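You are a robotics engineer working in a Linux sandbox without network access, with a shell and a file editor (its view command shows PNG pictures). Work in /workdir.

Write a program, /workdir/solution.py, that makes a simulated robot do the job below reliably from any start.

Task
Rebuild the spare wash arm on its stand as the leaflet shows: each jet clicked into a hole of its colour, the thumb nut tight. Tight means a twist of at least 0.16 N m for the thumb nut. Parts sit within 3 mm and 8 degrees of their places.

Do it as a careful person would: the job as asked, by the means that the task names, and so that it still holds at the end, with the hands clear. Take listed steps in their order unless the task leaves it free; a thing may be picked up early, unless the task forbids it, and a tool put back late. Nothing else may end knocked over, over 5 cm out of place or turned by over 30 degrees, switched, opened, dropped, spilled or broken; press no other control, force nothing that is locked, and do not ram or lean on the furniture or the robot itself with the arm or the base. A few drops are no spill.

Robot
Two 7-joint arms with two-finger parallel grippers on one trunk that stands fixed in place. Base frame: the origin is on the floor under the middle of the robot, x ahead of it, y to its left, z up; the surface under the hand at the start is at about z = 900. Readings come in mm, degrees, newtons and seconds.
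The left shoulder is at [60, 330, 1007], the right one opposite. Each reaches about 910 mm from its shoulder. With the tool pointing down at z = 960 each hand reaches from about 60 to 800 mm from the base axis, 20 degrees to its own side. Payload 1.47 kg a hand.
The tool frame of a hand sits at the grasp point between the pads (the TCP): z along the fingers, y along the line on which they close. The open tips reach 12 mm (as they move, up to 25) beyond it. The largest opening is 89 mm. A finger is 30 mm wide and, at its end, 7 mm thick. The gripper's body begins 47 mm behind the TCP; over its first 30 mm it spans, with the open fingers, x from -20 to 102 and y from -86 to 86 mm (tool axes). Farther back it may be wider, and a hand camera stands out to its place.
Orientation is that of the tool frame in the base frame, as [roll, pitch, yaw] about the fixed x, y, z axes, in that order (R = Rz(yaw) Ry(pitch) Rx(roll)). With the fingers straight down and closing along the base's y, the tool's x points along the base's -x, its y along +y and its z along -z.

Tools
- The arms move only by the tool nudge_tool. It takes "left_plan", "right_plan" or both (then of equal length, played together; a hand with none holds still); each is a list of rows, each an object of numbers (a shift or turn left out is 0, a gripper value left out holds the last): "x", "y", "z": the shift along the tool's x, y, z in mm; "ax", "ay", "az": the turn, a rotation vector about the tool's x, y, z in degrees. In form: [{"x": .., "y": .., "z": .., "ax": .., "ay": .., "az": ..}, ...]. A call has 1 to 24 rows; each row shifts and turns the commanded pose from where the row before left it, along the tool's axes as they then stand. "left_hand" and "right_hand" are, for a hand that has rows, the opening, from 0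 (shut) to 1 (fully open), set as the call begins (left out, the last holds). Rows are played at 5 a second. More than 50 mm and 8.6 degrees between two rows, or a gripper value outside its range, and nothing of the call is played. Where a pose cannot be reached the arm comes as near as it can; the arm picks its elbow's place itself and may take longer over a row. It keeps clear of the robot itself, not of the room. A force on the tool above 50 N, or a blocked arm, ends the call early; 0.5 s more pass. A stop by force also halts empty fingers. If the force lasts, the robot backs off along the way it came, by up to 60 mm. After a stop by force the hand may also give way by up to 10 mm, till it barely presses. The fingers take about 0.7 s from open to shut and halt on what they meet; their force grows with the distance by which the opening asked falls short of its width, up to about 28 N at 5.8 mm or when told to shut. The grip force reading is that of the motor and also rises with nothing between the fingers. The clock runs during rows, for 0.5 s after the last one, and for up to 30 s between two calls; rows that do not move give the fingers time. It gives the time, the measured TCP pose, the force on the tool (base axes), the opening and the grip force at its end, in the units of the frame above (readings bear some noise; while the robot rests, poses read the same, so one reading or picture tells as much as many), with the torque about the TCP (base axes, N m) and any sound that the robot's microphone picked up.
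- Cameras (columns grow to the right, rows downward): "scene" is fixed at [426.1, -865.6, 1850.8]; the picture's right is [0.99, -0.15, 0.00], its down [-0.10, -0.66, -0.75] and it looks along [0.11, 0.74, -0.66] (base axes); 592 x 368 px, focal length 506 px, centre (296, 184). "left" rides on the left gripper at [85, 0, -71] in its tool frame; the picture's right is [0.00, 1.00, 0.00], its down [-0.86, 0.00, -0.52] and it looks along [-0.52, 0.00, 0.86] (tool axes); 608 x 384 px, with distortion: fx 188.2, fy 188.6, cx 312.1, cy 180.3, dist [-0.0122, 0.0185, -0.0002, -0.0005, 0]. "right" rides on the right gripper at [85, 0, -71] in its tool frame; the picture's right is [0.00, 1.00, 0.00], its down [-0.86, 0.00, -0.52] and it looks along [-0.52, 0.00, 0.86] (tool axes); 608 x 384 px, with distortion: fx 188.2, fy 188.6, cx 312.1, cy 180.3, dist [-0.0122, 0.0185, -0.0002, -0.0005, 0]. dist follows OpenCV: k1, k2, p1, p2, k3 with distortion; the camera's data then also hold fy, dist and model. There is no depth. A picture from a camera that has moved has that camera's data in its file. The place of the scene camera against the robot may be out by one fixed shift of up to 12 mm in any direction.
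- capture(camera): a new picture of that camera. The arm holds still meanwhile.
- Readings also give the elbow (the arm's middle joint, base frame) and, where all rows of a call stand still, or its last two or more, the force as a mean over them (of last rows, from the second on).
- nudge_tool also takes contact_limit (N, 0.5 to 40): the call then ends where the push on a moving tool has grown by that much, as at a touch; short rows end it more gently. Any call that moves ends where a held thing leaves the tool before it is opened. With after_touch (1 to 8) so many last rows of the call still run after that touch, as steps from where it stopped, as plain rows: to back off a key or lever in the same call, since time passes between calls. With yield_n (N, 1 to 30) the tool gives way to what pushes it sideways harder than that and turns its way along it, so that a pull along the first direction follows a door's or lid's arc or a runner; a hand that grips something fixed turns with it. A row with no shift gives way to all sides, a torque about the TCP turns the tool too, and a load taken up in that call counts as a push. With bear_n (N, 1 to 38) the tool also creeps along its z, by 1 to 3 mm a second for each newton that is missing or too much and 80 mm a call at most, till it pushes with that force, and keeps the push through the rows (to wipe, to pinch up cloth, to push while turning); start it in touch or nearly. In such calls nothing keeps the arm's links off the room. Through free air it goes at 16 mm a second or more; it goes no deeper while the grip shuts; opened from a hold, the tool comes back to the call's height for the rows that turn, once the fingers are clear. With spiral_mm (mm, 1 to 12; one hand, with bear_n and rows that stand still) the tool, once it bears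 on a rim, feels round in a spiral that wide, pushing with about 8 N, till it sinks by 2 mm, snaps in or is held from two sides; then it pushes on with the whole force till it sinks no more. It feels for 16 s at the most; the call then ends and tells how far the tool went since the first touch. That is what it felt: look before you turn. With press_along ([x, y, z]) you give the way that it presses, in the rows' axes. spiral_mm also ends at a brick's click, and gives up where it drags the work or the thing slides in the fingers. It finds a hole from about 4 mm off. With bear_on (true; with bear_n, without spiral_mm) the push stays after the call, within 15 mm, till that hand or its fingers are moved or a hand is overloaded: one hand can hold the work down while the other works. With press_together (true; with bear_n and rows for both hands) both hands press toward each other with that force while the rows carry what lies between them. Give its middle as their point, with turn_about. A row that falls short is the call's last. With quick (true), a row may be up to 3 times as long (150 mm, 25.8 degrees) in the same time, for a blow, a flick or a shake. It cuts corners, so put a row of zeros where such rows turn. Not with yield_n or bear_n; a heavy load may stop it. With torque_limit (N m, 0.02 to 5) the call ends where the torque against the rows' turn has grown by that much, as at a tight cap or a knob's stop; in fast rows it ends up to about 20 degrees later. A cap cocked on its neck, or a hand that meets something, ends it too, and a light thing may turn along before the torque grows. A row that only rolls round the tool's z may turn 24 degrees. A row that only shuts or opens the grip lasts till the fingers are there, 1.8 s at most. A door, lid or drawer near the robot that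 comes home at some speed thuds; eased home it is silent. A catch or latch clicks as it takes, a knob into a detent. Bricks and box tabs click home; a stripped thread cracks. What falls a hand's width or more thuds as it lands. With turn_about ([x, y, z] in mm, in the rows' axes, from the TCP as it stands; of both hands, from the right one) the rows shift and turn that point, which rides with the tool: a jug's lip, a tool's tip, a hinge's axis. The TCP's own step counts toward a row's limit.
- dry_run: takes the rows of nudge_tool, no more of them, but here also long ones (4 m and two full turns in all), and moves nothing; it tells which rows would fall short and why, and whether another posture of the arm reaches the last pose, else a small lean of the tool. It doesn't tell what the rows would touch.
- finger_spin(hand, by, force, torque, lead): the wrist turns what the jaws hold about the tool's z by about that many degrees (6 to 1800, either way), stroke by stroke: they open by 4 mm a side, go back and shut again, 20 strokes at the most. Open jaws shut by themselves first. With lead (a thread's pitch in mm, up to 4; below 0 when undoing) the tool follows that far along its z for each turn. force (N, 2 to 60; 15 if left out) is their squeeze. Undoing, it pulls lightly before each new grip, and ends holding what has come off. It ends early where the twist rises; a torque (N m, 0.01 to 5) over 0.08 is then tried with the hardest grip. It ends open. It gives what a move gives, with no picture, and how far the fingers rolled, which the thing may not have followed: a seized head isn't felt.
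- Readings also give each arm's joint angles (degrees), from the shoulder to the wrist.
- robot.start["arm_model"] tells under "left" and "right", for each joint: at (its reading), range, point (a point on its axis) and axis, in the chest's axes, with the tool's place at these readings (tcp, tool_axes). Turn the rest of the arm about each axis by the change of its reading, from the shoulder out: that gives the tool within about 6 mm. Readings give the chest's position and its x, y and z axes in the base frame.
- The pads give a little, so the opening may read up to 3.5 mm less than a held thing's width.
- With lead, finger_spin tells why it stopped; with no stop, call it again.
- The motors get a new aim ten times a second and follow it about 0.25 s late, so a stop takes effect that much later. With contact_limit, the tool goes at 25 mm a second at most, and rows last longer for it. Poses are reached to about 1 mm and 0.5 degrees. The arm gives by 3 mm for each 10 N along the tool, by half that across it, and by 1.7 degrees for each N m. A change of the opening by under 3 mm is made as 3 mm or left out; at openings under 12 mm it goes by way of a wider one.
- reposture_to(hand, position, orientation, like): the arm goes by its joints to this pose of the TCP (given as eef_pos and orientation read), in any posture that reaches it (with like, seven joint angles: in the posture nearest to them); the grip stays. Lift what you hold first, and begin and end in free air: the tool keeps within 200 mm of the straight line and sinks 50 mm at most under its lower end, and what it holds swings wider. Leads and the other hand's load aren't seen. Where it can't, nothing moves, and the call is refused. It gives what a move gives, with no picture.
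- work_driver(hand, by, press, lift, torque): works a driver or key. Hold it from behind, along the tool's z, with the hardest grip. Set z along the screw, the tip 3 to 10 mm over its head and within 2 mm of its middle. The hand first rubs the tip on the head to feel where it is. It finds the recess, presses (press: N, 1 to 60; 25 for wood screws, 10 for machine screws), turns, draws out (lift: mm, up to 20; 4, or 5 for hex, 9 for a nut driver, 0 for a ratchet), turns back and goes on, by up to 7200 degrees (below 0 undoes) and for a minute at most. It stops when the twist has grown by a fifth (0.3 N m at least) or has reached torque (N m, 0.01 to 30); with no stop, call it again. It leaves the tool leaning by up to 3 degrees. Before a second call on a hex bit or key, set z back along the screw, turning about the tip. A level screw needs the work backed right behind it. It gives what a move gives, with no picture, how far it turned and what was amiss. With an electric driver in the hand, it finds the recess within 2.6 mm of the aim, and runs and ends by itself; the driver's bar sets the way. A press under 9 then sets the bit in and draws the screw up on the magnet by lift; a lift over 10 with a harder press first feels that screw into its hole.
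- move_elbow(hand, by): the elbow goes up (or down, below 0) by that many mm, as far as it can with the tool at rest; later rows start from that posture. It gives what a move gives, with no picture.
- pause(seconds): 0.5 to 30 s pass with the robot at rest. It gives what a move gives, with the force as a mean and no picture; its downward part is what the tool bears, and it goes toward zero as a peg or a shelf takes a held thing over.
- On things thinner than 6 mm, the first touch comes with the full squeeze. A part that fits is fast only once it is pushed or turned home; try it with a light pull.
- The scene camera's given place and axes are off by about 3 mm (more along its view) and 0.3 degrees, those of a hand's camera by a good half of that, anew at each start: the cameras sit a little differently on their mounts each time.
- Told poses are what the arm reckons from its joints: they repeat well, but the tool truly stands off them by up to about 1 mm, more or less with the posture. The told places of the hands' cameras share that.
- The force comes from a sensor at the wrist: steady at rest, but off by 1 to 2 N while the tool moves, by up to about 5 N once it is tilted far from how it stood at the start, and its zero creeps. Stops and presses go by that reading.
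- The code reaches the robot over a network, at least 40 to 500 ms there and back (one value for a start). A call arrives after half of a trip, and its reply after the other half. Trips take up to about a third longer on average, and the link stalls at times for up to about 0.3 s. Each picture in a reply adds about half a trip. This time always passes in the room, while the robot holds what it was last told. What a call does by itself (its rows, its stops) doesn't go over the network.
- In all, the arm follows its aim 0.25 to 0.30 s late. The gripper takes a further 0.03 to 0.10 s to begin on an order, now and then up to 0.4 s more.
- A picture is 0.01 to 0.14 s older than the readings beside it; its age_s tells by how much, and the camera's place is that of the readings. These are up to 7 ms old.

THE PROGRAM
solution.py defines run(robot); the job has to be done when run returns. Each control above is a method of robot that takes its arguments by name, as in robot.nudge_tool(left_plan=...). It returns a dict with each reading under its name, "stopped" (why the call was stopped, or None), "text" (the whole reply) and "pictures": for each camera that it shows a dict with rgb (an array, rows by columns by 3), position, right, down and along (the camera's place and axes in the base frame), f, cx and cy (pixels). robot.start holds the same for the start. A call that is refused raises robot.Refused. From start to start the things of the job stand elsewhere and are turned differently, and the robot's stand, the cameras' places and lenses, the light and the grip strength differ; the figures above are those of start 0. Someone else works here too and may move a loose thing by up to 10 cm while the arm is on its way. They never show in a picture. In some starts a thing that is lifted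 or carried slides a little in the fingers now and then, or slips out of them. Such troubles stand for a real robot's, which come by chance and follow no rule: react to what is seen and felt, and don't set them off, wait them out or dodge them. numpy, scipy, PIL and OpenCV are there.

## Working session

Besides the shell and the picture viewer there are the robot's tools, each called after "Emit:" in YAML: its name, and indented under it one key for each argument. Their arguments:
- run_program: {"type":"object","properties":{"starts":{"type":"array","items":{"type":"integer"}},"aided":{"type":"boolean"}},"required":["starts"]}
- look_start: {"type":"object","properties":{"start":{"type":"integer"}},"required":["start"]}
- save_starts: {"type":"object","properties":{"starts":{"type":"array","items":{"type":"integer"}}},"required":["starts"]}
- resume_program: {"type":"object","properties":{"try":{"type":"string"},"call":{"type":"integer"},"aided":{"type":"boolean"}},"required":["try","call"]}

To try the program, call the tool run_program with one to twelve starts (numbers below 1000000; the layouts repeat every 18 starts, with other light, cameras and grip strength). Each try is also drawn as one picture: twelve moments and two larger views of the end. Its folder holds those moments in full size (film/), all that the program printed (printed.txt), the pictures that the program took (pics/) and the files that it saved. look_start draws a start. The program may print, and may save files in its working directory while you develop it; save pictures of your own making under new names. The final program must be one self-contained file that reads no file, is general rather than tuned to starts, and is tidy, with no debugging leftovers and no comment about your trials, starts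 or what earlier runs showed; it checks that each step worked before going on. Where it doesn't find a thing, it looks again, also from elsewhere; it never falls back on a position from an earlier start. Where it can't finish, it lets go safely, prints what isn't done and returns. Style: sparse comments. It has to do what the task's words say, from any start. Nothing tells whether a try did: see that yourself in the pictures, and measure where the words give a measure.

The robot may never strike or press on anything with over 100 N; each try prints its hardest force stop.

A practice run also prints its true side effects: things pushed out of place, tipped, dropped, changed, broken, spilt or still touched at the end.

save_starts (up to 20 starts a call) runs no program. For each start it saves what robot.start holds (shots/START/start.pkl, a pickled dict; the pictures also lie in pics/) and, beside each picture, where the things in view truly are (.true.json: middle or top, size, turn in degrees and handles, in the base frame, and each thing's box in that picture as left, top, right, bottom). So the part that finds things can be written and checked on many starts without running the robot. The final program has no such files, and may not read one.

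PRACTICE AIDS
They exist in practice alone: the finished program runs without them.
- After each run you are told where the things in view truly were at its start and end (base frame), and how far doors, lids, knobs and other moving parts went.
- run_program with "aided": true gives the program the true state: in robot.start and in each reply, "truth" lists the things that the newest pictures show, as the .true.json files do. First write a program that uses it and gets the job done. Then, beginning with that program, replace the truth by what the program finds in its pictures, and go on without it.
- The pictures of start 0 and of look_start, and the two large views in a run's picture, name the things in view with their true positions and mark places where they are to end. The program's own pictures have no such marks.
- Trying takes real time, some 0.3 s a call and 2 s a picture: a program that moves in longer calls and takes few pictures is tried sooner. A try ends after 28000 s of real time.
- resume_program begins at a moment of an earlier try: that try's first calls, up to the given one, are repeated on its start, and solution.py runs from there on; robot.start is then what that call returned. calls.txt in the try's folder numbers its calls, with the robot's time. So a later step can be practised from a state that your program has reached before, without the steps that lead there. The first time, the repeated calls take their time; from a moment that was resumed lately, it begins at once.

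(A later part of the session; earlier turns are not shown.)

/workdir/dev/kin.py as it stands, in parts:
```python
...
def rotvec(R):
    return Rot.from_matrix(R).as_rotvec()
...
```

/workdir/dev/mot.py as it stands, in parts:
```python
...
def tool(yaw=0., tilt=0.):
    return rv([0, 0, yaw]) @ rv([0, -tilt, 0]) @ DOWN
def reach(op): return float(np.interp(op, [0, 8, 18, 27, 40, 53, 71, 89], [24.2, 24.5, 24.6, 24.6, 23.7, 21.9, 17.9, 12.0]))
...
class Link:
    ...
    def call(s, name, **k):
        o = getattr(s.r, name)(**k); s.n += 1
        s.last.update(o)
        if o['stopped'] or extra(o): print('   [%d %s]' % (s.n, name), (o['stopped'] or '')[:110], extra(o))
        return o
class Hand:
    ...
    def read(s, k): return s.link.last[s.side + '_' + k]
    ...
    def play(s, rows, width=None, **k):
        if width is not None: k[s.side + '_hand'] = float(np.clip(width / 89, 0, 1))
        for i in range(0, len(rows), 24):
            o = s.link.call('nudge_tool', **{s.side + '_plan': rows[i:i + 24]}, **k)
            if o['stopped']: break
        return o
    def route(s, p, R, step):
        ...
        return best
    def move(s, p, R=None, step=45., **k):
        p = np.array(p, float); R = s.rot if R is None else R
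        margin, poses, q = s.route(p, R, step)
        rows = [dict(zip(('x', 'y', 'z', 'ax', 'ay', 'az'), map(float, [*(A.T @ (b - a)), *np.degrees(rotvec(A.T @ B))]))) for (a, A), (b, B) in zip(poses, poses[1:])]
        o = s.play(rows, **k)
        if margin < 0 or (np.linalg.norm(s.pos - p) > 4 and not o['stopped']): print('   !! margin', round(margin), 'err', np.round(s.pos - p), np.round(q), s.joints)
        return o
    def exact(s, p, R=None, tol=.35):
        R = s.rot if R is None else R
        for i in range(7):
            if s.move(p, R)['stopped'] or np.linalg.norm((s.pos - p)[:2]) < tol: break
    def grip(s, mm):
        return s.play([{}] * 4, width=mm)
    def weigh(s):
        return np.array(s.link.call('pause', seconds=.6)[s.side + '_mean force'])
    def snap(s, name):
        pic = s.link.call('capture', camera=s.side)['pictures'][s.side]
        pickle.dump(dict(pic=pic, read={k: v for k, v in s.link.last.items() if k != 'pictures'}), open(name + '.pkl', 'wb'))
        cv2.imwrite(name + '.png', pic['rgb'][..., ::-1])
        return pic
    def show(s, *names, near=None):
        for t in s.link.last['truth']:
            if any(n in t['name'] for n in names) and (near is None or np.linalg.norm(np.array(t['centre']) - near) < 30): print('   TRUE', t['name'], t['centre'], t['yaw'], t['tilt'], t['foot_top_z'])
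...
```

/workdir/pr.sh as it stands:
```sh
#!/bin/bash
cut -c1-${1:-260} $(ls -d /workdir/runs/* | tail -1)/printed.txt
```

```bash
cd /workdir; ./pr.sh | head -70
```

```text
===== bearing ring
weight [-0.1   0.04 -0.32] 38.0 [ 37.9  12.9 -33.8  87.8   7.1  81.3 -86.1]
foot at 945.5
   TRUE spindle stand [640.0, 106.0, 959.0] -87.0 0 [900.0, 1019.0]
   TRUE bearing ring [640.0, 106.0, 946.0] 27.0 0 [940.0, 952.0]
   TRUE spare wash arm [495.0, 82.0, 913.0] -87.0 0 [900.0, 926.0]
   TRUE wash arm leaflet [883.0, 220.0, 1033.0] -79.0 0 [900.0, 1165.0]
===== spare wash arm
weight [ 0.03 -0.08 -3.83] 52.0 [ 54.9   4.6 -26.6  95.7   2.2  80.1 -59. ]
   [35 nudge_tool] stopped in row 20 (left hand): the force on the tool changed by as much as was asked; the commanded pose now l []
foot at 951.9
   TRUE spindle stand [640.0, 106.0, 959.0] -87.0 0 [900.0, 1019.0]
   TRUE spare wash arm [640.0, 106.0, 965.0] -91.0 0 [952.0, 978.0]
   TRUE wash arm leaflet [883.0, 220.0, 1033.0] -79.0 0 [900.0, 1165.0]
===== hub bush
weight [-0.04 -0.14 -0.33] 38.0 [ 15.1  36.1 -32.5  52.1  18.7  96.1 -99.9]
   [53 nudge_tool] stopped in row 15 (left hand): the force on the tool changed by as much as was asked; the commanded pose now l []
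foot at 974.3000000000001
   [54 nudge_tool] stopped in row 3 (left hand): it sank and bears again, or is held from two sides; the commanded pose is now th ['the left tool went since the first touch: [1.1, -0.1, -1.6]']
foot at 972.6 [ 640.9  105.8 1017. ]
   [55 nudge_tool] stopped in row 3 (left hand): the force on the tool changed by as much as was asked; the commanded pose now li []
foot at 972.6
   TRUE spindle stand [640.0, 106.0, 959.0] -87.0 0 [900.0, 1019.0]
   TRUE spare wash arm [640.0, 106.0, 965.0] -91.0 0 [952.0, 978.0]
   TRUE hub bush [641.0, 106.0, 989.0] -90.0 1 [972.0, 1005.0]
   TRUE wash arm leaflet [883.0, 220.0, 1033.0] -79.0 0 [900.0, 1165.0]
===== rinse rose
weight [-0.18 -0.26 -0.44] 54.0 [   9.3   37.1  -34.3   54.8   19.9   93.  -108.1]
   [78 nudge_tool] stopped in row 8 (left hand): the force on the tool changed by as much as was asked; the commanded pose now li []
foot at 1004.7
   [79 nudge_tool] stopped in row 3 (left hand): it sank and bears again, or is held from two sides; the commanded pose is now th ['the left tool went since the first touch: [-1.4, 0.8, -0.8]']
foot at 1003.7 [ 638.7  105.8 1027.2]
   [80 nudge_tool] stopped in row 3 (left hand): the force on the tool changed by as much as was asked; the commanded pose now li []
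foot at 1003.5
   TRUE spindle stand [640.0, 106.0, 959.0] -87.0 0 [900.0, 1019.0]
   TRUE spare wash arm [640.0, 106.0, 965.0] -91.0 0 [952.0, 978.0]
   TRUE rinse rose [639.0, 107.0, 1011.0] -91.0 1 [1003.0, 1018.0]
   TRUE wash arm leaflet [883.0, 220.0, 1033.0] -79.0 0 [900.0, 1165.0]
===== thumb nut
weight [ 0.01  0.01 -0.22] 34.0 [  21.5   13.1  -37.5   88.     8.2   81.4 -106.1]
   [103 nudge_tool] stopped in row 5 (left hand): the force on the tool changed by as much as was asked; the commanded pose now li []
foot at 1017.4999999999999
   [104 finger_spin]  ['fingers rolled: 990.0', 'strokes: 7']
t: 196.4
left_eef_pos: [639.2, 108.6, 1046.0]
left_orientation: [-179.7, 0.2, 179.7]
left_contact_force: [0.0, 0.0, 0.0]
left_mean force: [0.01, 0.01, 0.13]
left_ft_torque: [0.01, -0.01, 0.02]
left_opening: 50.8
left_grasp_force: 0.1
left_joint angles: [7.4, 32.9, 22.2, 60.8, -11.6, 88.0, -153.6]
left_elbow: [255.9, 284.9, 1226.8]
right_eef_pos: [350.0, -330.2, 1149.9]
right_orientation: [179.9, -0.2, 90.1]
right_contact_force: [0.0, -0.5, 0.1]
right_mean force: [0.03, -0.45, 0.08]
right_ft_torque: [0.09, 0.0, 0.0]
right_opening: 88.8
right_grasp_force: 0.1
right_joint angles: [36.2, -37.6, -21.8, 116.4, -13.1, 98.7, -73.5]
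right_elbow: [-41.9, -428.9, 1269.0]
chest position: [-0.2, -0.0, 1006.8]
chest axes: [[1.0, 0.0, 0.0], [0.0, 1.0, 0.0], [0.0, 0.0, 1.0]]
fingers rolled: 990.0
strokes: 7 [ 639.2  108.6 1046. ] [-179.7, 0.2, 179.7] 50.8 196.4
   TRUE spindle stand [640.0, 106.0, 959.0] -87.0 0 [900.0, 1019.0]
   TRUE spare wash arm [640.0, 106.0, 965.0] -91.0 0 [952.0, 978.0]
   TRUE thumb nut [640.0, 108.0, 1026.0] 1.0 0 [1017.0, 1035.0]
   TRUE wash arm leaflet [883.0, 220.0, 1033.0] -79.0 0 [900.0, 1165.0]
```

```bash
cd /workdir/dev; cat > e5.py <<'E'
def run(robot):
    k = Link(robot); h = Hand(k, 'left'); r = Hand(k, 'right')
    print(h.pos, h.weigh())
    for i in range(14):
        o = h.play([dict(z=1.5), {}, {}])
        print(i, h.pos, o['left_mean force'], o['left_ft_torque'], o['left_opening'])
        if o['left_mean force'][2] > 38: break
    h.snap('pressed'); h.show('bush', 'arm', 'stand')
    h.move(h.pos + [0, 0, 3]); 
    h.grip(50); h.move(h.pos + [0, 0, 60]); h.snap('rel'); h.show('bush', 'arm', 'stand')
E
cat kin.py mot.py e5.py > ../solution.py
```

```text
(no output)
```

Emit:
resume_program:
  try: "005_start0"
  call: 53
  aided: true

```text
start 0: the program ran to its end; ended at 89 s after 20 calls; force stops 0; side effects: none; picture: runs/006_start0/film.png
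truly, at the start (base frame, mm): spindle stand middle [640.0, 106.0, 959.0], turned -87.0 degrees; bearing ring middle [589.0, 250.0, 906.0], turned 27.0 degrees; spare wash arm middle [495.0, 82.0, 913.0], turned -87.0 degrees; hub bush middle [675.0, 350.0, 920.0], turned -90.0 degrees; rinse rose middle [675.0, 428.0, 911.0], turned -90.0 degrees; thumb nut middle [585.0, 430.0, 913.0], turned -90.0 degrees; spray jet middle [607.0, -246.0, 920.0], turned -91.0 degrees; spray jet middle [585.0, -89.0, 909.0], turned -143.0 degrees; spray jet middle [593.0, -124.0, 909.0], turned 97.0 degrees; spray jet middle [652.0, -247.0, 920.0], turned -91.0 degrees; spray jet middle [699.0, -192.0, 920.0], turned -91.0 degrees; spray jet middle [562.0, -245.0, 920.0], turned -91.0 degrees; spray jet middle [697.0, -248.0, 920.0], turned -91.0 degrees; spray jet middle [642.0, -136.0, 909.0], turned -28.0 degrees; jet tray middle [631.0, -218.0, 910.0], turned -91.0 degrees
truly, at the end (base frame, mm): spindle stand middle [640.0, 106.0, 959.0], turned -87.0 degrees; spare wash arm middle [640.0, 106.0, 965.0], turned -91.0 degrees; hub bush middle [640.0, 106.0, 983.0], turned -90.0 degrees; rinse rose middle [675.0, 428.0, 911.0], turned -90.0 degrees; thumb nut middle [585.0, 430.0, 913.0], turned -90.0 degrees; spray jet middle [607.0, -246.0, 920.0], turned -91.0 degrees; spray jet middle [585.0, -89.0, 909.0], turned -143.0 degrees; spray jet middle [593.0, -124.0, 909.0], turned 97.0 degrees; spray jet middle [652.0, -247.0, 920.0], turned -91.0 degrees; spray jet middle [699.0, -192.0, 920.0], turned -91.0 degrees; spray jet middle [562.0, -245.0, 920.0], turned -91.0 degrees; spray jet middle [697.0, -248.0, 920.0], turned -91.0 degrees; spray jet middle [642.0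, -136.0, 909.0], turned -28.0 degrees; wash arm leaflet middle [883.0, 220.0, 1033.0], turned -79.0 degrees; hub parts tray middle [630.0, 390.0, 911.0], turned -90.0 degrees; jet tray middle [631.0, -218.0, 910.0], turned -91.0 degrees
[ 639.9  106.2 1018.7] [-0.49  0.31 -1.88]
0 [ 639.8  106.2 1018.7] [1.32, -0.26, 0.21] [0.0, -0.1, 0.01] 38.0
1 [ 639.9  106.2 1018.7] [0.55, 0.04, 3.12] [0.01, -0.05, 0.01] 38.0
2 [ 639.9  106.2 1018.7] [-0.01, 0.2, 4.52] [0.02, -0.02, 0.02] 38.0
3 [ 640.   106.1 1018.5] [-0.85, 0.44, 6.85] [0.05, 0.02, 0.01] 38.0
4 [ 640.   106.3 1018. ] [0.37, 0.03, 7.82] [0.02, -0.06, 0.0] 38.0
5 [ 639.9  106.2 1017.4] [0.04, 0.05, 9.01] [0.03, -0.06, 0.01] 38.0
6 [ 639.8  106.2 1017.1] [0.96, -0.2, 10.07] [0.03, -0.04, 0.0] 38.0
7 [ 640.2  106.2 1016.4] [0.0, 0.05, 11.46] [0.05, -0.04, 0.01] 38.0
8 [ 640.2  106.2 1016. ] [0.28, 0.03, 12.27] [0.05, -0.05, 0.01] 38.0
9 [ 640.1  106.2 1015.2] [-0.83, 0.47, 13.73] [0.01, 0.01, 0.01] 38.0
10 [ 640.   106.2 1014.9] [-1.02, 0.61, 14.77] [0.0, 0.01, 0.01] 38.0
11 [ 639.9  106.2 1014.6] [-1.37, 0.75, 15.8] [0.02, 0.02, 0.01] 38.0
12 [ 640.3  106.2 1013.4] [-1.55, 0.68, 16.43] [0.04, 0.04, 0.01] 38.0
13 [ 640.2  106.1 1011.1] [-1.21, 0.6, 16.31] [0.01, 0.05, 0.02] 38.0
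   TRUE spindle stand [640.0, 106.0, 959.0] -87.0 0 [900.0, 1019.0]
   TRUE spare wash arm [640.0, 106.0, 965.0] -91.0 0 [952.0, 978.0]
   TRUE hub bush [640.0, 106.0, 983.0] -90.0 0 [967.0, 999.0]
   TRUE wash arm leaflet [883.0, 220.0, 1033.0] -79.0 0 [900.0, 1165.0]
   !! margin 56 err [ -1.   0. -10.] [ 37.  36. -31.  53.  18.  94. -77.] [ 37.3  36.  -29.8  54.8  17.2  93.  -76.9]
   TRUE spindle stand [640.0, 106.0, 959.0] -87.0 0 [900.0, 1019.0]
   TRUE spare wash arm [640.0, 106.0, 965.0] -91.0 0 [952.0, 978.0]
   TRUE hub bush [640.0, 106.0, 983.0] -90.0 0 [967.0, 999.0]
   TRUE wash arm leaflet [883.0, 220.0, 1033.0] -79.0 0 [900.0, 1165.0]
```

```bash
cd /workdir; ls runs
```

```text
002_start0
003_start0
004_start0
005_start0
006_start0
```

```bash
cd /workdir/dev; cat > e6.py <<'E'
def run(robot):
    k = Link(robot); h = Hand(k, 'left'); r = Hand(k, 'right')
    for i in range(4):
        z = h.pos[2]
        o = h.play([{}] * 10, bear_n=36)
        print(i, h.pos, o['left_mean force'], o['t'])
        if z - h.pos[2] < .3: break
    h.grip(50); print(h.pos, h.read('contact_force')); h.move([*h.pos[:2], 1075]); h.snap('rel'); h.show('bush', 'arm', 'stand')
    S = np.array([640, 106])
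    for name, c, dia, foot, tip, end in [('rinse rose', (675, 428), 54, 904, 905.5, 985), ('thumb nut', (585, 430), 34, 904, 908, 1000)]:
        print('=====', name, k.n)
        R = tool(90)
        z = tip + reach(dia)
        h.move([*c, 1075], R, width=dia + 12)
        h.exact([*c, z + 30], R)
        h.move([*c, z], R, step=5, contact_limit=5)
        h.grip(0)
        off = h.pos[2] - foot
        h.move([*c, 1035 + off], R)
        if 'nut' in name: R = tool(300)
        h.move([*S, 1035 + off], R)
        h.exact([*S, 1024 + off], R)
        h.move([*S, end + off], R, step=4, contact_limit=5)
        print('foot at', h.pos[2] - off, k.n)
        if 'nut' in name:
            for i in range(14):
                o = h.play([dict(az=20)] * 15, bear_n=3, torque_limit=.12)
                print('stroke', i, h.pos, round(h.pos[2] - off, 1), o['left_orientation'], o['left_ft_torque'], o['left_contact_force'], h.joints[6], o['t'])
                if o['stopped']: break
                h.play([{}] * 2, width=44)
                h.play([dict(az=-23.1)] * 13)
                h.play([{}] * 2, width=0)
            h.snap('spun'); h.show('nut', 'stand', 'arm')
            o = k.call('finger_spin', hand='left', by=360, lead=1.5, torque=.25); print(h.pos, o['left_orientation'], o['left_opening'], o['t'])
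        h.grip(dia + 14)
        h.move([*h.pos[:2], 1075])
        h.snap('after_' + name.split()[-1])
        h.show(name, 'stand', 'arm')
    h.move([350, 330, 1150], tool(90))
    print('calls', k.n)
E
cat kin.py mot.py e6.py > ../solution.py
```

```text
(no output)
```

Emit:
resume_program:
  try: "005_start0"
  call: 53
  aided: true

```text
start 0: the program ran to its end; ended at 194 s after 61 calls; force stops 0; side effects: none; picture: runs/007_start0/film.png
truly, at the start (base frame, mm): spindle stand middle [640.0, 106.0, 959.0], turned -87.0 degrees; bearing ring middle [589.0, 250.0, 906.0], turned 27.0 degrees; spare wash arm middle [495.0, 82.0, 913.0], turned -87.0 degrees; hub bush middle [675.0, 350.0, 920.0], turned -90.0 degrees; rinse rose middle [675.0, 428.0, 911.0], turned -90.0 degrees; thumb nut middle [585.0, 430.0, 913.0], turned -90.0 degrees; spray jet middle [607.0, -246.0, 920.0], turned -91.0 degrees; spray jet middle [585.0, -89.0, 909.0], turned -143.0 degrees; spray jet middle [593.0, -124.0, 909.0], turned 97.0 degrees; spray jet middle [652.0, -247.0, 920.0], turned -91.0 degrees; spray jet middle [699.0, -192.0, 920.0], turned -91.0 degrees; spray jet middle [562.0, -245.0, 920.0], turned -91.0 degrees; spray jet middle [697.0, -248.0, 920.0], turned -91.0 degrees; spray jet middle [642.0, -136.0, 909.0], turned -28.0 degrees; jet tray middle [631.0, -218.0, 910.0], turned -91.0 degrees
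truly, at the end (base frame, mm): spindle stand middle [640.0, 106.0, 959.0], turned -87.0 degrees; spare wash arm middle [640.0, 106.0, 965.0], turned -96.0 degrees; rinse rose middle [640.0, 106.0, 997.0], turned -58.0 degrees; thumb nut middle [640.0, 107.0, 1016.0], turned -52.0 degrees; spray jet middle [607.0, -246.0, 920.0], turned -91.0 degrees; spray jet middle [585.0, -89.0, 909.0], turned -143.0 degrees; spray jet middle [593.0, -124.0, 909.0], turned 97.0 degrees; spray jet middle [652.0, -247.0, 920.0], turned -91.0 degrees; spray jet middle [699.0, -192.0, 920.0], turned -91.0 degrees; spray jet middle [562.0, -245.0, 920.0], turned -91.0 degrees; spray jet middle [697.0, -248.0, 920.0], turned -91.0 degrees; spray jet middle [642.0, -136.0, 909.0], turned -28.0 degrees; hub parts tray middle [630.0, 390.0, 911.0], turned -90.0 degrees; jet tray middle [631.0, -218.0, 910.0], turned -91.0 degrees
0 [ 640.3  106.2 1001.5] [-4.83, 1.53, 21.22] 70.2
1 [ 640.5  106.2 1001.5] [-8.29, 2.75, 35.81] 72.8
[ 640.7  106.2 1001.6] [0.1, -0.1, 0.1]
   !! margin 54 err [ -1.  -1. -29.] [ 36.  37. -30.  51.  18.  96. -77.] [ 38.1  35.1 -29.4  58.9  16.6  89.9 -77. ]
   TRUE spindle stand [641.0, 106.0, 959.0] -87.0 0 [900.0, 1019.0]
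   TRUE spare wash arm [641.0, 106.0, 965.0] -91.0 0 [952.0, 978.0]
   TRUE hub bush [641.0, 106.0, 974.0] -91.0 0 [958.0, 990.0]
   TRUE wash arm leaflet [883.0, 220.0, 1033.0] -79.0 0 [900.0, 1165.0]
===== rinse rose 5
   [19 nudge_tool] stopped in row 10 (left hand): the force on the tool changed by as much as was asked; the commanded pose now l []
foot at 990.0 19
   TRUE spindle stand [641.0, 106.0, 959.0] -87.0 0 [900.0, 1019.0]
   TRUE spare wash arm [641.0, 106.0, 965.0] -91.0 0 [952.0, 978.0]
   TRUE rinse rose [640.0, 107.0, 997.0] -90.0 0 [990.0, 1004.0]
   TRUE wash arm leaflet [883.0, 220.0, 1033.0] -79.0 0 [900.0, 1165.0]
===== thumb nut 22
   [38 nudge_tool] stopped in row 5 (left hand): the force on the tool changed by as much as was asked; the commanded pose now li []
foot at 1014.0 38
stroke 0 [ 640.   107.1 1039.5] 1012.3 [-180.0, 0.1, -179.7] [0.1, -0.01, 0.03] [0.2, 2.3, 2.4] -158.4 126.9
stroke 1 [ 640.5  107.2 1037.2] 1010.0 [179.9, 0.1, -179.6] [0.09, 0.04, 0.04] [2.8, 0.6, 2.4] -156.3 137.4
stroke 2 [ 640.5  107.2 1033.8] 1006.6 [-179.9, 0.2, -179.3] [0.2, -0.05, 0.03] [4.5, 0.1, 1.7] -154.8 147.8
stroke 3 [ 640.3  107.  1030.2] 1003.0 [-180.0, 0.1, -178.7] [0.08, 0.0, 0.03] [3.7, 1.3, 2.3] -152.9 158.1
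   [55 nudge_tool] stopped in row 4 (left hand): the torque grew by the amount asked; the commanded pose is now the measured one []
stroke 4 [ 640.1  106.6 1027.8] 1000.6 [-180.0, 0.0, 69.4] [-0.01, 0.0, -0.02] [0.6, 0.2, 0.6] 85.2 166.1
   TRUE spindle stand [640.0, 106.0, 959.0] -87.0 0 [900.0, 1019.0]
   TRUE spare wash arm [640.0, 106.0, 965.0] -91.0 0 [952.0, 978.0]
   TRUE thumb nut [640.0, 107.0, 1018.0] -52.0 0 [1009.0, 1027.0]
   TRUE wash arm leaflet [883.0, 220.0, 1033.0] -79.0 0 [900.0, 1165.0]
   [57 finger_spin]  ['fingers rolled: 360.0', 'strokes: 3']
[ 640.4  107.1 1027.7] [179.9, 0.0, -110.5] 50.8 189.2
   TRUE spindle stand [640.0, 106.0, 959.0] -87.0 0 [900.0, 1019.0]
   TRUE spare wash arm [640.0, 106.0, 965.0] -96.0 0 [952.0, 978.0]
   TRUE thumb nut [640.0, 107.0, 1016.0] -52.0 0 [1007.0, 1025.0]
   TRUE wash arm leaflet [883.0, 220.0, 1033.0] -79.0 0 [900.0, 1165.0]
calls 61
```

```bash
cd /workdir; ./pr.sh | head -24
```

```text
0 [ 640.3  106.2 1001.5] [-4.83, 1.53, 21.22] 70.2
1 [ 640.5  106.2 1001.5] [-8.29, 2.75, 35.81] 72.8
[ 640.7  106.2 1001.6] [0.1, -0.1, 0.1]
   !! margin 54 err [ -1.  -1. -29.] [ 36.  37. -30.  51.  18.  96. -77.] [ 38.1  35.1 -29.4  58.9  16.6  89.9 -77. ]
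   TRUE spindle stand [641.0, 106.0, 959.0] -87.0 0 [900.0, 1019.0]
   TRUE spare wash arm [641.0, 106.0, 965.0] -91.0 0 [952.0, 978.0]
   TRUE hub bush [641.0, 106.0, 974.0] -91.0 0 [958.0, 990.0]
   TRUE wash arm leaflet [883.0, 220.0, 1033.0] -79.0 0 [900.0, 1165.0]
===== rinse rose 5
   [19 nudge_tool] stopped in row 10 (left hand): the force on the tool changed by as much as was asked; the commanded pose now l []
foot at 990.0 19
   TRUE spindle stand [641.0, 106.0, 959.0] -87.0 0 [900.0, 1019.0]
   TRUE spare wash arm [641.0, 106.0, 965.0] -91.0 0 [952.0, 978.0]
   TRUE rinse rose [640.0, 107.0, 997.0] -90.0 0 [990.0, 1004.0]
   TRUE wash arm leaflet [883.0, 220.0, 1033.0] -79.0 0 [900.0, 1165.0]
===== thumb nut 22
   [38 nudge_tool] stopped in row 5 (left hand): the force on the tool changed by as much as was asked; the commanded pose now li []
foot at 1014.0 38
stroke 0 [ 640.   107.1 1039.5] 1012.3 [-180.0, 0.1, -179.7] [0.1, -0.01, 0.03] [0.2, 2.3, 2.4] -158.4 126.9
stroke 1 [ 640.5  107.2 1037.2] 1010.0 [179.9, 0.1, -179.6] [0.09, 0.04, 0.04] [2.8, 0.6, 2.4] -156.3 137.4
stroke 2 [ 640.5  107.2 1033.8] 1006.6 [-179.9, 0.2, -179.3] [0.2, -0.05, 0.03] [4.5, 0.1, 1.7] -154.8 147.8
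stroke 3 [ 640.3  107.  1030.2] 1003.0 [-180.0, 0.1, -178.7] [0.08, 0.0, 0.03] [3.7, 1.3, 2.3] -152.9 158.1
   [55 nudge_tool] stopped in row 4 (left hand): the torque grew by the amount asked; the commanded pose is now the measured one []
stroke 4 [ 640.1  106.6 1027.8] 1000.6 [-180.0, 0.0, 69.4] [-0.01, 0.0, -0.02] [0.6, 0.2, 0.6] 85.2 166.1
```

```bash
cd /workdir/dev; tail -3 ../runs/007_start0/calls.txt; cat > e7.py <<'E'
def run(robot):
    k = Link(robot); h = Hand(k, 'left'); r = Hand(k, 'right')
    S = np.array([640, 106.5])
    h.move([*S, 1075], tool(330), width=46)
    h.exact([*S, 1011 + 24.2])
    for i in range(4):
        h.play([{}] * 2, width=0)
        o = h.play([dict(az=23, z=1.5 * 23 / 360)] * 14, torque_limit=.1)
        print('stroke', i, h.pos, o['left_orientation'], o['left_ft_torque'], o['left_contact_force'], h.joints[6], o['t'])
        if o['stopped']: break
        h.play([{}] * 3 + [dict(az=-23)] * 14, width=44)
    h.snap('spun'); h.show('nut', 'stand', 'arm')
    for i in range(6):
        o = h.play([dict(az=3)] * 2 + [{}] * 2)
        print('twist', o['left_orientation'], o['left_ft_torque'], o['left_contact_force'])
        if abs(o['left_ft_torque'][2]) > .22: break
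    h.snap('spun2'); h.show('nut', 'stand', 'arm')
    h.grip(48); h.move([*h.pos[:2], 1075])
    h.move([350, 330, 1150], tool(90))
    print('calls', k.n)
    R = tool(-90)
    for c, d in [((562, -245), 55), ((652, -247), 175)]:
        r.move([*c, 1030], R, width=30)
        r.exact([*c, 965], R); r.move([*c, 946.5], R, step=5, contact_limit=4)
        r.grip(0); off = r.pos[2] - 908
        r.move([*c, 1030], R); print(r.read('opening'), r.weigh())
        r.snap('jetheld%d' % d)
        a = [t for t in k.last['truth'] if 'spare' in t['name']][0]
        u = np.array([np.cos(np.radians(a['yaw'])), np.sin(np.radians(a['yaw']))])
        p = np.array(a['centre'][:2]) + d * u
        r.move([*p, 1030], R); r.exact([*p, 980 + off], R); r.snap('jetover%d' % d)
        r.move([*p, 955 + off], R, step=3, contact_limit=3)
        print('foot', r.pos[2] - off, k.n)
        for f in (4, 8, 12, 16, 22, 28, 35):
            o = r.play([{}] * 5, bear_n=f)
            print(f, np.round(r.pos - [*p, off], 1), o['right_mean force'], o['right_orientation'], o['t'])
            r.snap('jetpress%d_%d' % (d, f)); r.show('stand', 'spare'); r.show('spray', near=[*p, 980])
            if 'click' in o['text'] or r.pos[2] - off < 957: break
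        o = r.play([{}] * 5, bear_n=1); print('unload', r.pos, o['right_mean force'])
        r.grip(30); z = r.pos[2]; r.play([dict(z=-30)]); print('rise', r.pos[2] - z)
        r.snap('jetdone%d' % d); r.show('stand', 'spare'); r.show('spray', near=[*p, 980])
E
cat kin.py mot.py e7.py > ../solution.py
```

```text
112 191.5 s nudge_tool
113 191.6 s capture
114 194.0 s nudge_tool
```

Emit:
resume_program:
  try: "007_start0"
  call: 112
  aided: true

```text
start 0: the program ran to its end; ended at 280 s after 70 calls; force stops 0; side effects: none; picture: runs/008_start0/film.png
truly, at the start (base frame, mm): spindle stand middle [640.0, 106.0, 959.0], turned -87.0 degrees; bearing ring middle [589.0, 250.0, 906.0], turned 27.0 degrees; spare wash arm middle [495.0, 82.0, 913.0], turned -87.0 degrees; hub bush middle [675.0, 350.0, 920.0], turned -90.0 degrees; rinse rose middle [675.0, 428.0, 911.0], turned -90.0 degrees; thumb nut middle [585.0, 430.0, 913.0], turned -90.0 degrees; spray jet middle [607.0, -246.0, 920.0], turned -91.0 degrees; spray jet middle [585.0, -89.0, 909.0], turned -143.0 degrees; spray jet middle [593.0, -124.0, 909.0], turned 97.0 degrees; spray jet middle [652.0, -247.0, 920.0], turned -91.0 degrees; spray jet middle [699.0, -192.0, 920.0], turned -91.0 degrees; spray jet middle [562.0, -245.0, 920.0], turned -91.0 degrees; spray jet middle [697.0, -248.0, 920.0], turned -91.0 degrees; spray jet middle [642.0, -136.0, 909.0], turned -28.0 degrees; jet tray middle [631.0, -218.0, 910.0], turned -91.0 degrees
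truly, at the end (base frame, mm): spindle stand middle [640.0, 106.0, 959.0], turned -87.0 degrees; spare wash arm middle [640.0, 107.0, 965.0], turned -91.0 degrees; rinse rose middle [640.0, 107.0, 997.0], turned -54.0 degrees; thumb nut middle [640.0, 107.0, 1014.0], turned 128.0 degrees; spray jet middle [607.0, -246.0, 921.0], turned -91.0 degrees; spray jet middle [585.0, -89.0, 909.0], turned -143.0 degrees; spray jet middle [593.0, -124.0, 909.0], turned 97.0 degrees; spray jet middle [638.0, -68.0, 976.0], turned -92.0 degrees; spray jet middle [699.0, -192.0, 921.0], turned -91.0 degrees; spray jet middle [636.0, 18.0, 983.0], turned 165.0 degrees; spray jet middle [697.0, -248.0, 921.0], turned -91.0 degrees; spray jet middle [642.0, -136.0, 909.0], turned -28.0 degrees; jet tray middle [630.0, -218.0, 910.0], turned -91.0 degrees; wash arm leaflet middle [883.0, 220.0, 1033.0], turned -79.0 degrees; hub parts tray middle [630.0, 390.0, 911.0], turned -90.0 degrees; chopping board middle [950.0, -270.0, 906.0], turned 90.0 degrees
 [944.0, 987.0]
   TRUE spray jet [628.0, 38.0, 984.0] -91.0 1 [971.0, 997.0]
12 [ -6.7 -13.6 971.1] [-0.59, -1.39, 10.66] [179.1, -0.6, 90.1] 248.5
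   TRUE spindle stand [640.0, 106.0, 959.0] -87.0 0 [900.0, 1019.0]
   TRUE spare wash arm [641.0, 107.0, 965.0] -96.0 3 [943.0, 988.0]
   TRUE spray jet [628.0, 38.0, 984.0] -91.0 1 [971.0, 996.0]
16 [ -6.1 -14.  970.9] [-0.89, -1.7, 14.62] [178.9, -0.7, 90.1] 250.2
   TRUE spindle stand [640.0, 106.0, 959.0] -87.0 0 [900.0, 1019.0]
   TRUE spare wash arm [641.0, 107.0, 965.0] -95.0 3 [942.0, 989.0]
   TRUE spray jet [629.0, 38.0, 983.0] -91.0 1 [971.0, 996.0]
22 [ -5.9 -14.2 970.6] [-0.93, -2.23, 20.1] [178.5, -0.9, 90.1] 251.8
   TRUE spindle stand [640.0, 106.0, 959.0] -87.0 0 [900.0, 1019.0]
   TRUE spare wash arm [641.0, 107.0, 966.0] -95.0 3 [941.0, 990.0]
   TRUE spray jet [629.0, 37.0, 983.0] -91.0 2 [970.0, 996.0]
28 [ -5.3 -14.6 969.5] [-1.77, -3.29, 25.59] [178.2, -1.0, 90.1] 253.4
   TRUE spindle stand [640.0, 106.0, 959.0] -87.0 0 [900.0, 1019.0]
   TRUE spare wash arm [641.0, 107.0, 966.0] -94.0 3 [941.0, 990.0]
   TRUE spray jet [630.0, 37.0, 983.0] -92.0 2 [970.0, 996.0]
35 [ -4.7 -14.  958.6] [-1.16, -3.62, 27.44] [178.3, -1.1, 90.1] 255.1
   TRUE spindle stand [640.0, 106.0, 959.0] -87.0 0 [900.0, 1019.0]
   TRUE spare wash arm [641.0, 107.0, 965.0] -94.0 4 [940.0, 991.0]
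   TRUE spray jet [630.0, 37.0, 982.0] -94.0 4 [969.0, 996.0]
unload [628.3  38.  997.8] [0.85, -1.19, 10.06]
   [49 nudge_tool]  ['right hand out of reach, approached as far as the arm can: row 1 (row 1: the arm is stretched; short by 11.0 mm and 0.0 degrees)']
rise 17.90000000000009
   TRUE spindle stand [640.0, 106.0, 959.0] -87.0 0 [900.0, 1019.0]
   TRUE spare wash arm [640.0, 107.0, 965.0] -91.0 0 [952.0, 978.0]
   !! margin -24 err [-1. -0.  1.] [  7.  80.  -4. -27.   5. 128. -81.] [ 12.2  25.2  -6.   73.1   2.7  82.1 -83.8]
18.0 [ 0.02 -0.76  0.35]
foot 956.8000000000001 64
4 [ 3.00e-01 -5.00e-01  9.56e+02] [-0.43, -1.89, 3.31] [-180.0, -0.2, 90.0] 276.1
   TRUE spindle stand [640.0, 106.0, 959.0] -87.0 0 [900.0, 1019.0]
   TRUE spare wash arm [640.0, 107.0, 965.0] -91.0 3 [943.0, 987.0]
   TRUE spray jet [637.0, -68.0, 968.0] -92.0 0 [956.0, 981.0]
unload [637.3 -68.4 995.5] [-0.46, -1.27, 2.34]
rise 30.200000000000045
   TRUE spindle stand [640.0, 106.0, 959.0] -87.0 0 [900.0, 1019.0]
   TRUE spare wash arm [640.0, 107.0, 965.0] -91.0 0 [952.0, 978.0]
   TRUE spray jet [638.0, -68.0, 976.0] -92.0 0 [963.0, 988.0]
```

```bash
cd /workdir; ./pr.sh | head -34
```

```text
stroke 0 [ 640.2  107.1 1032.3] [179.9, -0.2, -172.0] [0.04, 0.01, 0.01] [0.3, 0.4, 2.6] -144.0 208.1
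   [9 nudge_tool] stopped in row 11 (left hand): the torque grew by the amount asked; the commanded pose is now the measured one []
stroke 1 [ 640.4  107.1 1031.3] [179.9, 0.2, -63.4] [0.0, -0.03, -0.16] [0.1, 2.1, -0.1] -39.5 217.3
   TRUE spindle stand [640.0, 106.0, 959.0] -87.0 0 [900.0, 1019.0]
   TRUE spare wash arm [640.0, 106.0, 965.0] -96.0 0 [952.0, 978.0]
   TRUE thumb nut [640.0, 107.0, 1014.0] 133.0 0 [1005.0, 1023.0]
   TRUE wash arm leaflet [883.0, 220.0, 1033.0] -79.0 0 [900.0, 1165.0]
twist [179.9, 0.2, -68.5] [0.0, 0.0, 0.26] [0.1, 0.0, 0.1]
   TRUE spindle stand [640.0, 106.0, 959.0] -87.0 0 [900.0, 1019.0]
   TRUE spare wash arm [640.0, 106.0, 965.0] -96.0 0 [952.0, 978.0]
   TRUE thumb nut [640.0, 107.0, 1014.0] 128.0 0 [1005.0, 1023.0]
   TRUE wash arm leaflet [883.0, 220.0, 1033.0] -79.0 0 [900.0, 1165.0]
calls 15
18.0 [ 0.14 -0.49  0.03]
   [23 nudge_tool]  ['right hand out of reach, approached as far as the arm can: row 7 (row 7: the arm is stretched; short by 32.0 mm and 0.0 degrees)']
   !! margin -90 err [ -8. -30.  -0.] [ 39.  48. -15.  40.  11.  93. -61.] [ 35.4  57.3 -19.5  20.1  16.9 103.6 -61.6]
   [24 nudge_tool]  ['right hand out of reach, approached as far as the arm can: row 1 (row 1: the arm is stretched; short by 32.0 mm and 0.0 degrees)']
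   !! margin -90 err [ -8. -28.  11.] [ 35.  59. -10.  20.   9. 101. -58.] [ 35.8  56.7 -19.5  21.5  16.6 102.8 -61.6]
   [25 nudge_tool]  ['right hand out of reach, approached as far as the arm can: row 1 (row 1: the arm is stretched; short by 30.0 mm and 0.0 degrees)']
   !! margin -90 err [ -9. -27.  10.] [ 35.  58.  -5.  22.   4. 100. -57.] [ 35.8  57.  -19.5  21.   16.7 102.8 -61.4]
   [26 nudge_tool]  ['right hand out of reach, approached as far as the arm can: row 1 (row 1: the arm is stretched; short by 29.0 mm and 0.0 degrees)']
   !! margin -90 err [ -8. -26.   9.] [ 35.  58.  -8.  21.   7. 101. -58.] [ 36.2  56.4 -19.6  22.4  16.6 102.1 -61.5]
   [27 nudge_tool]  ['right hand out of reach, approached as far as the arm can: row 1 (row 1: the arm is stretched; short by 27.0 mm and 0.0 degrees)']
   !! margin -90 err [ -9. -25.   7.] [ 34.  66. -10.   7.   9. 107. -57.] [ 36.5  55.8 -19.2  23.8  16.1 101.5 -61.5]
   [28 nudge_tool]  ['right hand out of reach, approached as far as the arm can: row 1 (row 1: the arm is stretched; short by 26.0 mm and 0.0 degrees)']
   !! margin -90 err [ -9. -23.   6.] [ 34.  57.  -2.  24.   2.  99. -57.] [ 36.7  55.8 -19.2  24.1  16.1 101.1 -61.3]
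   [29 nudge_tool]  ['right hand out of reach, approached as far as the arm can: row 1 (row 1: the arm is stretched; short by 24.0 mm and 0.0 degrees)']
   !! margin -90 err [ -9. -22.   6.] [ 34.  56.  -4.  24.   3.  99. -57.] [ 36.5  56.6 -19.2  22.5  16.3 101.7 -61.1]
   [30 nudge_tool]  ['right hand out of reach, approached as far as the arm can: row 1 (row 1: the arm is stretched; short by 24.0 mm and 0.0 degrees)']
   !! margin -90 err [ -9. -22.   5.] [ 33.  67.  -8.   5.   8. 108. -57.] [ 36.   57.9 -18.9  20.3  16.4 102.6 -60.8]
   [32 nudge_tool]  ['right hand out of reach, approached as far as the arm can: row 6 (row 6: the arm is stretched; short by 3.0 mm and 0.0 degrees)']
   !! margin -90 err [ -7. -14.  19.] [ 34.  60.  -0.  22.   0.  99. -56.] [ 34.3  57.1  -6.4  23.1   5.4  99.6 -58.3]
foot 973.7 32
4 [ -7.  -13.4 973.1] [0.01, -1.19, 2.77] [179.7, -0.2, 90.1] 245.2
```

```bash
cd /workdir/dev; tail -1 ../runs/008_start0/calls.txt; cat > e8.py <<'E'
def run(robot):
    k = Link(robot); h = Hand(k, 'left'); r = Hand(k, 'right')
    R = tool(-90)
    r.play([{}] * 3, width=4)
    r.move([637.5, -68, 1014], R)
    for f in (4, 7, 10, 13, 16, 20):
        o = r.play([{}] * 6, bear_n=f)
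        print(f, r.pos, o['right_mean force'], o['t'])
        r.snap('p%d' % f); r.show('stand', 'spare'); r.show('spray', near=[638, -68, 970])
        st = [t for t in k.last['truth'] if 'stand' in t['name']]
        if 'click' in o['text'] or (st and st[0]['tilt'] > 0): break
    clicked = 'click' in o['text']
    for i in range(3):
        o = r.play([dict(z=-5)] * 2); print('back', r.pos, o['right_contact_force'])
    r.move([637.5, -68, 1016], R)
    h.move([642, 281, 1040], tool(90), width=4)
    h.move([643, 281, 1001], tool(90))
    print('calls', k.n)
    for f in (3, 8, 12, 16, 20, 25, 30, 35):
        o = k.call('nudge_tool', left_plan=[{}] * 5, right_plan=[{}] * 5, bear_n=f)
        print(f, h.pos, r.pos, o['left_mean force'], o['right_mean force'], o['t'])
        if 'click' in o['text']: break
    r.snap('both'); r.show('stand', 'spare'); r.show('spray', near=[638, -68, 970])
    for i in range(4):
        o = k.call('nudge_tool', left_plan=[dict(z=-5)] * 2, right_plan=[dict(z=-5)] * 2); print('back', h.pos, r.pos, o['left_contact_force'], o['right_contact_force'])
    r.snap('end'); r.show('stand', 'spare'); r.show('spray', near=[638, -68, 970])
E
cat kin.py mot.py e8.py > ../solution.py
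```

```text
182 280.2 s capture
```

Emit:
resume_program:
  try: "008_start0"
  call: 182
  aided: true

```text
start 0: the program ran to its end; ended at 320 s after 34 calls; force stops 0; side effects: none; picture: runs/009_start0/film.png
truly, at the start (base frame, mm): spindle stand middle [640.0, 106.0, 959.0], turned -87.0 degrees; bearing ring middle [589.0, 250.0, 906.0], turned 27.0 degrees; spare wash arm middle [495.0, 82.0, 913.0], turned -87.0 degrees; hub bush middle [675.0, 350.0, 920.0], turned -90.0 degrees; rinse rose middle [675.0, 428.0, 911.0], turned -90.0 degrees; thumb nut middle [585.0, 430.0, 913.0], turned -90.0 degrees; spray jet middle [607.0, -246.0, 920.0], turned -91.0 degrees; spray jet middle [585.0, -89.0, 909.0], turned -143.0 degrees; spray jet middle [593.0, -124.0, 909.0], turned 97.0 degrees; spray jet middle [652.0, -247.0, 920.0], turned -91.0 degrees; spray jet middle [699.0, -192.0, 920.0], turned -91.0 degrees; spray jet middle [562.0, -245.0, 920.0], turned -91.0 degrees; spray jet middle [697.0, -248.0, 920.0], turned -91.0 degrees; spray jet middle [642.0, -136.0, 909.0], turned -28.0 degrees; jet tray middle [631.0, -218.0, 910.0], turned -91.0 degrees
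truly, at the end (base frame, mm): spindle stand middle [640.0, 106.0, 959.0], turned -87.0 degrees; spare wash arm middle [641.0, 107.0, 965.0], turned -91.0 degrees; rinse rose middle [641.0, 107.0, 997.0], turned -55.0 degrees; thumb nut middle [640.0, 107.0, 1014.0], turned 128.0 degrees; spray jet middle [607.0, -246.0, 921.0], turned -91.0 degrees; spray jet middle [585.0, -89.0, 909.0], turned -143.0 degrees; spray jet middle [593.0, -124.0, 909.0], turned 97.0 degrees; spray jet middle [637.0, -68.0, 975.0], turned -90.0 degrees; spray jet middle [699.0, -192.0, 921.0], turned -91.0 degrees; spray jet middle [636.0, 17.0, 983.0], turned 151.0 degrees; spray jet middle [697.0, -248.0, 921.0], turned -91.0 degrees; spray jet middle [642.0, -136.0, 909.0], turned -28.0 degrees; hub parts tray middle [630.0, 390.0, 911.0], turned -90.0 degrees; jet tray middle [630.0, -218.0, 910.0], turned -91.0 degrees; wash arm leaflet middle [883.0, 220.0, 1033.0], turned -79.0 degrees; chopping board middle [950.0, -270.0, 906.0], turned 90.0 degrees
4 [940.0, 991.0]
   TRUE spray jet [638.0, -69.0, 965.0] -89.0 1 [952.0, 978.0]
16 [ 638.7  -67.6 1001.2] [-0.31, -1.21, 14.64] 291.5
   TRUE spindle stand [640.0, 106.0, 959.0] -87.0 0 [900.0, 1019.0]
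   TRUE spare wash arm [640.0, 107.0, 966.0] -91.0 4 [939.0, 992.0]
   TRUE spray jet [638.0, -69.0, 964.0] -89.0 1 [951.0, 977.0]
20 [640.  -69.1 996.9] [-0.51, -2.82, 17.3] 293.3
   TRUE spindle stand [640.0, 104.0, 961.0] -87.0 2 [899.0, 1023.0]
   TRUE spare wash arm [640.0, 105.0, 968.0] -90.0 6 [935.0, 1001.0]
   TRUE spray jet [640.0, -70.0, 960.0] -90.0 1 [947.0, 973.0]
back [ 638.2  -67.4 1001.7] [0.3, -1.1, 12.4]
back [ 637.8  -67.5 1004.7] [-0.2, -1.1, 4.2]
   [17 nudge_tool] stopped in row 2 (right hand): the held thing left the tool; the commanded pose is now the measured one []
back [ 637.2  -68.2 1011.8] [0.0, -0.7, 0.3]
calls 20
3 [642.3 281.7 998. ] [ 636.7  -67.8 1012.4] [0.18, 0.24, 2.32] [-0.09, -1.12, 2.33] 303.9
8 [642.9 281.9 998. ] [ 637.9  -67.6 1012.6] [0.28, 0.02, 7.01] [-0.44, -1.01, 6.74] 305.5
12 [642.8 281.9 998. ] [ 638.1  -67.5 1012.5] [-0.57, 0.1, 10.96] [-1.15, -1.78, 10.69] 307.1
16 [643.  281.8 998.1] [ 638.   -67.6 1012.3] [-1.61, 1.13, 15.01] [-1.65, -1.83, 14.59] 308.6
20 [643.4 281.8 998.1] [ 638.1  -67.7 1012.2] [-3.02, 1.36, 19.11] [-2.78, -2.44, 18.96] 310.2
   [26 nudge_tool]  ['heard: snap']
25 [643.4 281.9 997.8] [ 637.6  -68.  1011.6] [-4.0, 1.75, 23.61] [-3.98, -3.35, 23.22] 311.7
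30 [643.3 281.9 997.8] [ 638.   -68.  1011.5] [-5.61, 1.96, 28.72] [-5.71, -4.21, 28.35] 313.3
35 [643.8 281.6 997.7] [ 637.8  -68.1 1011.3] [-6.88, 2.24, 33.83] [-6.66, -5.0, 33.71] 314.9
   TRUE spindle stand [640.0, 106.0, 959.0] -87.0 0 [900.0, 1019.0]
   TRUE spare wash arm [641.0, 107.0, 965.0] -91.0 0 [952.0, 978.0]
   TRUE spray jet [638.0, -68.0, 974.0] -89.0 0 [962.0, 987.0]
back [644.  281.6 998. ] [ 637.9  -68.1 1011.1] [-3.9, 1.9, 23.3] [-3.3, -3.3, 23.6]
back [643.8 281.6 998. ] [ 637.9  -68.  1011.2] [-0.4, 0.3, 11.7] [-0.4, -1.8, 12.6]
   [32 nudge_tool] stopped in row 2 (right hand): the held thing left the tool; the commanded pose is now the measured one []
back [642.  281.7 999.4] [ 636.8  -68.2 1011.6] [0.0, 0.1, 0.1] [-0.2, -1.1, 0.6]
back [ 641.8  281.7 1007.3] [ 636.8  -68.2 1021.4] [0.0, 0.0, 0.1] [0.0, -1.0, 0.2]
   TRUE spindle stand [640.0, 106.0, 959.0] -87.0 0 [900.0, 1019.0]
   TRUE spare wash arm [641.0, 107.0, 965.0] -91.0 0 [952.0, 978.0]
   TRUE spray jet [637.0, -68.0, 975.0] -90.0 0 [962.0, 987.0]
```

```bash
cd /workdir; ./pr.sh | head -8
```

```text
4 [ 637.3  -67.7 1006.8] [-0.04, -0.7, 1.19] 284.1
   TRUE spindle stand [640.0, 106.0, 959.0] -87.0 0 [900.0, 1019.0]
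   TRUE spare wash arm [640.0, 107.0, 965.0] -91.0 2 [945.0, 986.0]
   TRUE spray jet [637.0, -69.0, 970.0] -89.0 2 [957.0, 982.0]
7 [ 637.9  -67.3 1004.2] [-0.06, -1.03, 5.0] 285.9
   TRUE spindle stand [640.0, 106.0, 959.0] -87.0 0 [900.0, 1019.0]
   TRUE spare wash arm [640.0, 107.0, 965.0] -91.0 3 [942.0, 989.0]
   TRUE spray jet [637.0, -69.0, 967.0] -89.0 1 [954.0, 980.0]
```

```bash
cd /workdir/dev; python3 - <<'E'
s=open('mot.py').read()
s=s.replace("""    def move(s, p, R=None, step=45., **k):""","""    def plan(s, p, R, step=45.):
        margin, poses, q = s.route(np.array(p, float), R, step)
        if margin < 0: print('   !! margin', s.side, round(margin), p, np.round(q))
        return [dict(zip(('x', 'y', 'z', 'ax', 'ay', 'az'), map(float, [*(A.T @ (b - a)), *np.degrees(rotvec(A.T @ B))]))) for (a, A), (b, B) in zip(poses, poses[1:])]
    def move(s, p, R=None, step=45., **k):""")
s=s.replace("""        cv2.imwrite(name + '.png', pic['rgb'][..., ::-1])\n""","")
open('mot.py','w').write(s)
E
cat > e9.py <<'E'
def both(k, a, b):
    n = max(len(a), len(b)); a = a + [{}] * (n - len(a)); b = b + [{}] * (n - len(b))
    for i in range(0, n, 24): k.call('nudge_tool', left_plan=a[i:i + 24], right_plan=b[i:i + 24])
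def down(cam, yaw=180):
    R = tool(yaw, -31)
    return np.array(cam, float) - R @ [85, 0, -71], R
def run(robot):
    k = Link(robot); h = Hand(k, 'left'); r = Hand(k, 'right')
    both(k, h.plan([380, 330, 1160], tool(0)), r.plan([380, -250, 1160], tool(0)))
    both(k, [dict(az=-22.5)] * 8, [dict(az=22.5)] * 8)
    both(k, h.plan(*down([520, 380, 1200])), r.plan(*down([520, -30, 1200])))
    h.snap('sL0'); r.snap('sR0')
    T = {t['name']: t for t in k.last['truth']}
    both(k, h.plan(*down([520, 170, 1200])), r.plan(*down([520, -240, 1200])))
    h.snap('sL1'); r.snap('sR1')
    T.update({t['name']: t for t in k.last['truth']})
    J = np.array([t['centre'] for t in k.last['truth'] if t['name'] == 'spray jet' and t['tilt'] > 10])
    a = T['spare wash arm']; c = np.array(a['centre'][:2]); u = np.array([np.cos(np.radians(a['yaw'])), np.sin(np.radians(a['yaw']))]); u *= np.sign(u[1])
    S = np.array(T['spindle stand']['centre'][:2])
    for g, sg in ((h, 1), (r, -1)):
        p = c + sg * 95 * u
        az = np.degrees(np.arctan2(p[1] - 330 * sg, p[0] - 60))
        o = r if g is h else h
        pl = [g.plan([*p, 1045], tool(az + 180)), o.plan([400, -sg * 380, 1150], tool(180))]
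        both(k, *pl[::sg])
        g.play([dict(az=20)] * 6); g.snap(g.side[0] + 'c0')
        g.play([dict(az=-20)] * 6); g.snap(g.side[0] + 'c1')
        g.play([dict(az=-20)] * 6); g.snap(g.side[0] + 'c2')
        g.play([dict(az=20)] * 6)
        if g is h:
            g.move(*down([*(S - [60, 0]), 1160])); g.snap('st0')
            g.move(*down([*(S + [-10, 70]), 1160], 150)); g.snap('st1')
            for n in ('bearing ring', 'hub bush', 'thumb nut'):
                p = np.array(T[n]['centre'], float)
                g.move([p[0], p[1], 1050], tool(180, -15))
                g.move([p[0], p[1], p[2] + 70], tool(180, -15)); g.snap(n.split()[-1])
                if n == 'bearing ring': g.move([p[0], p[1], 1050])
            g.move([550, 350, 1100])
        else:
            p = J.mean(0)
            for i, d in enumerate([(-35, -45), (0, 15), (40, -40)]):
                g.move(*down([p[0] + d[0], p[1] + d[1], 1085])); g.snap('j%d' % i)
    print([(t['centre'], t['yaw'], t.get('size')) for t in T.values() if 'leaflet' in t['name']], k.last['t'])
E
cat kin.py mot.py e9.py > ../solution.py
```

```text
(no output)
```

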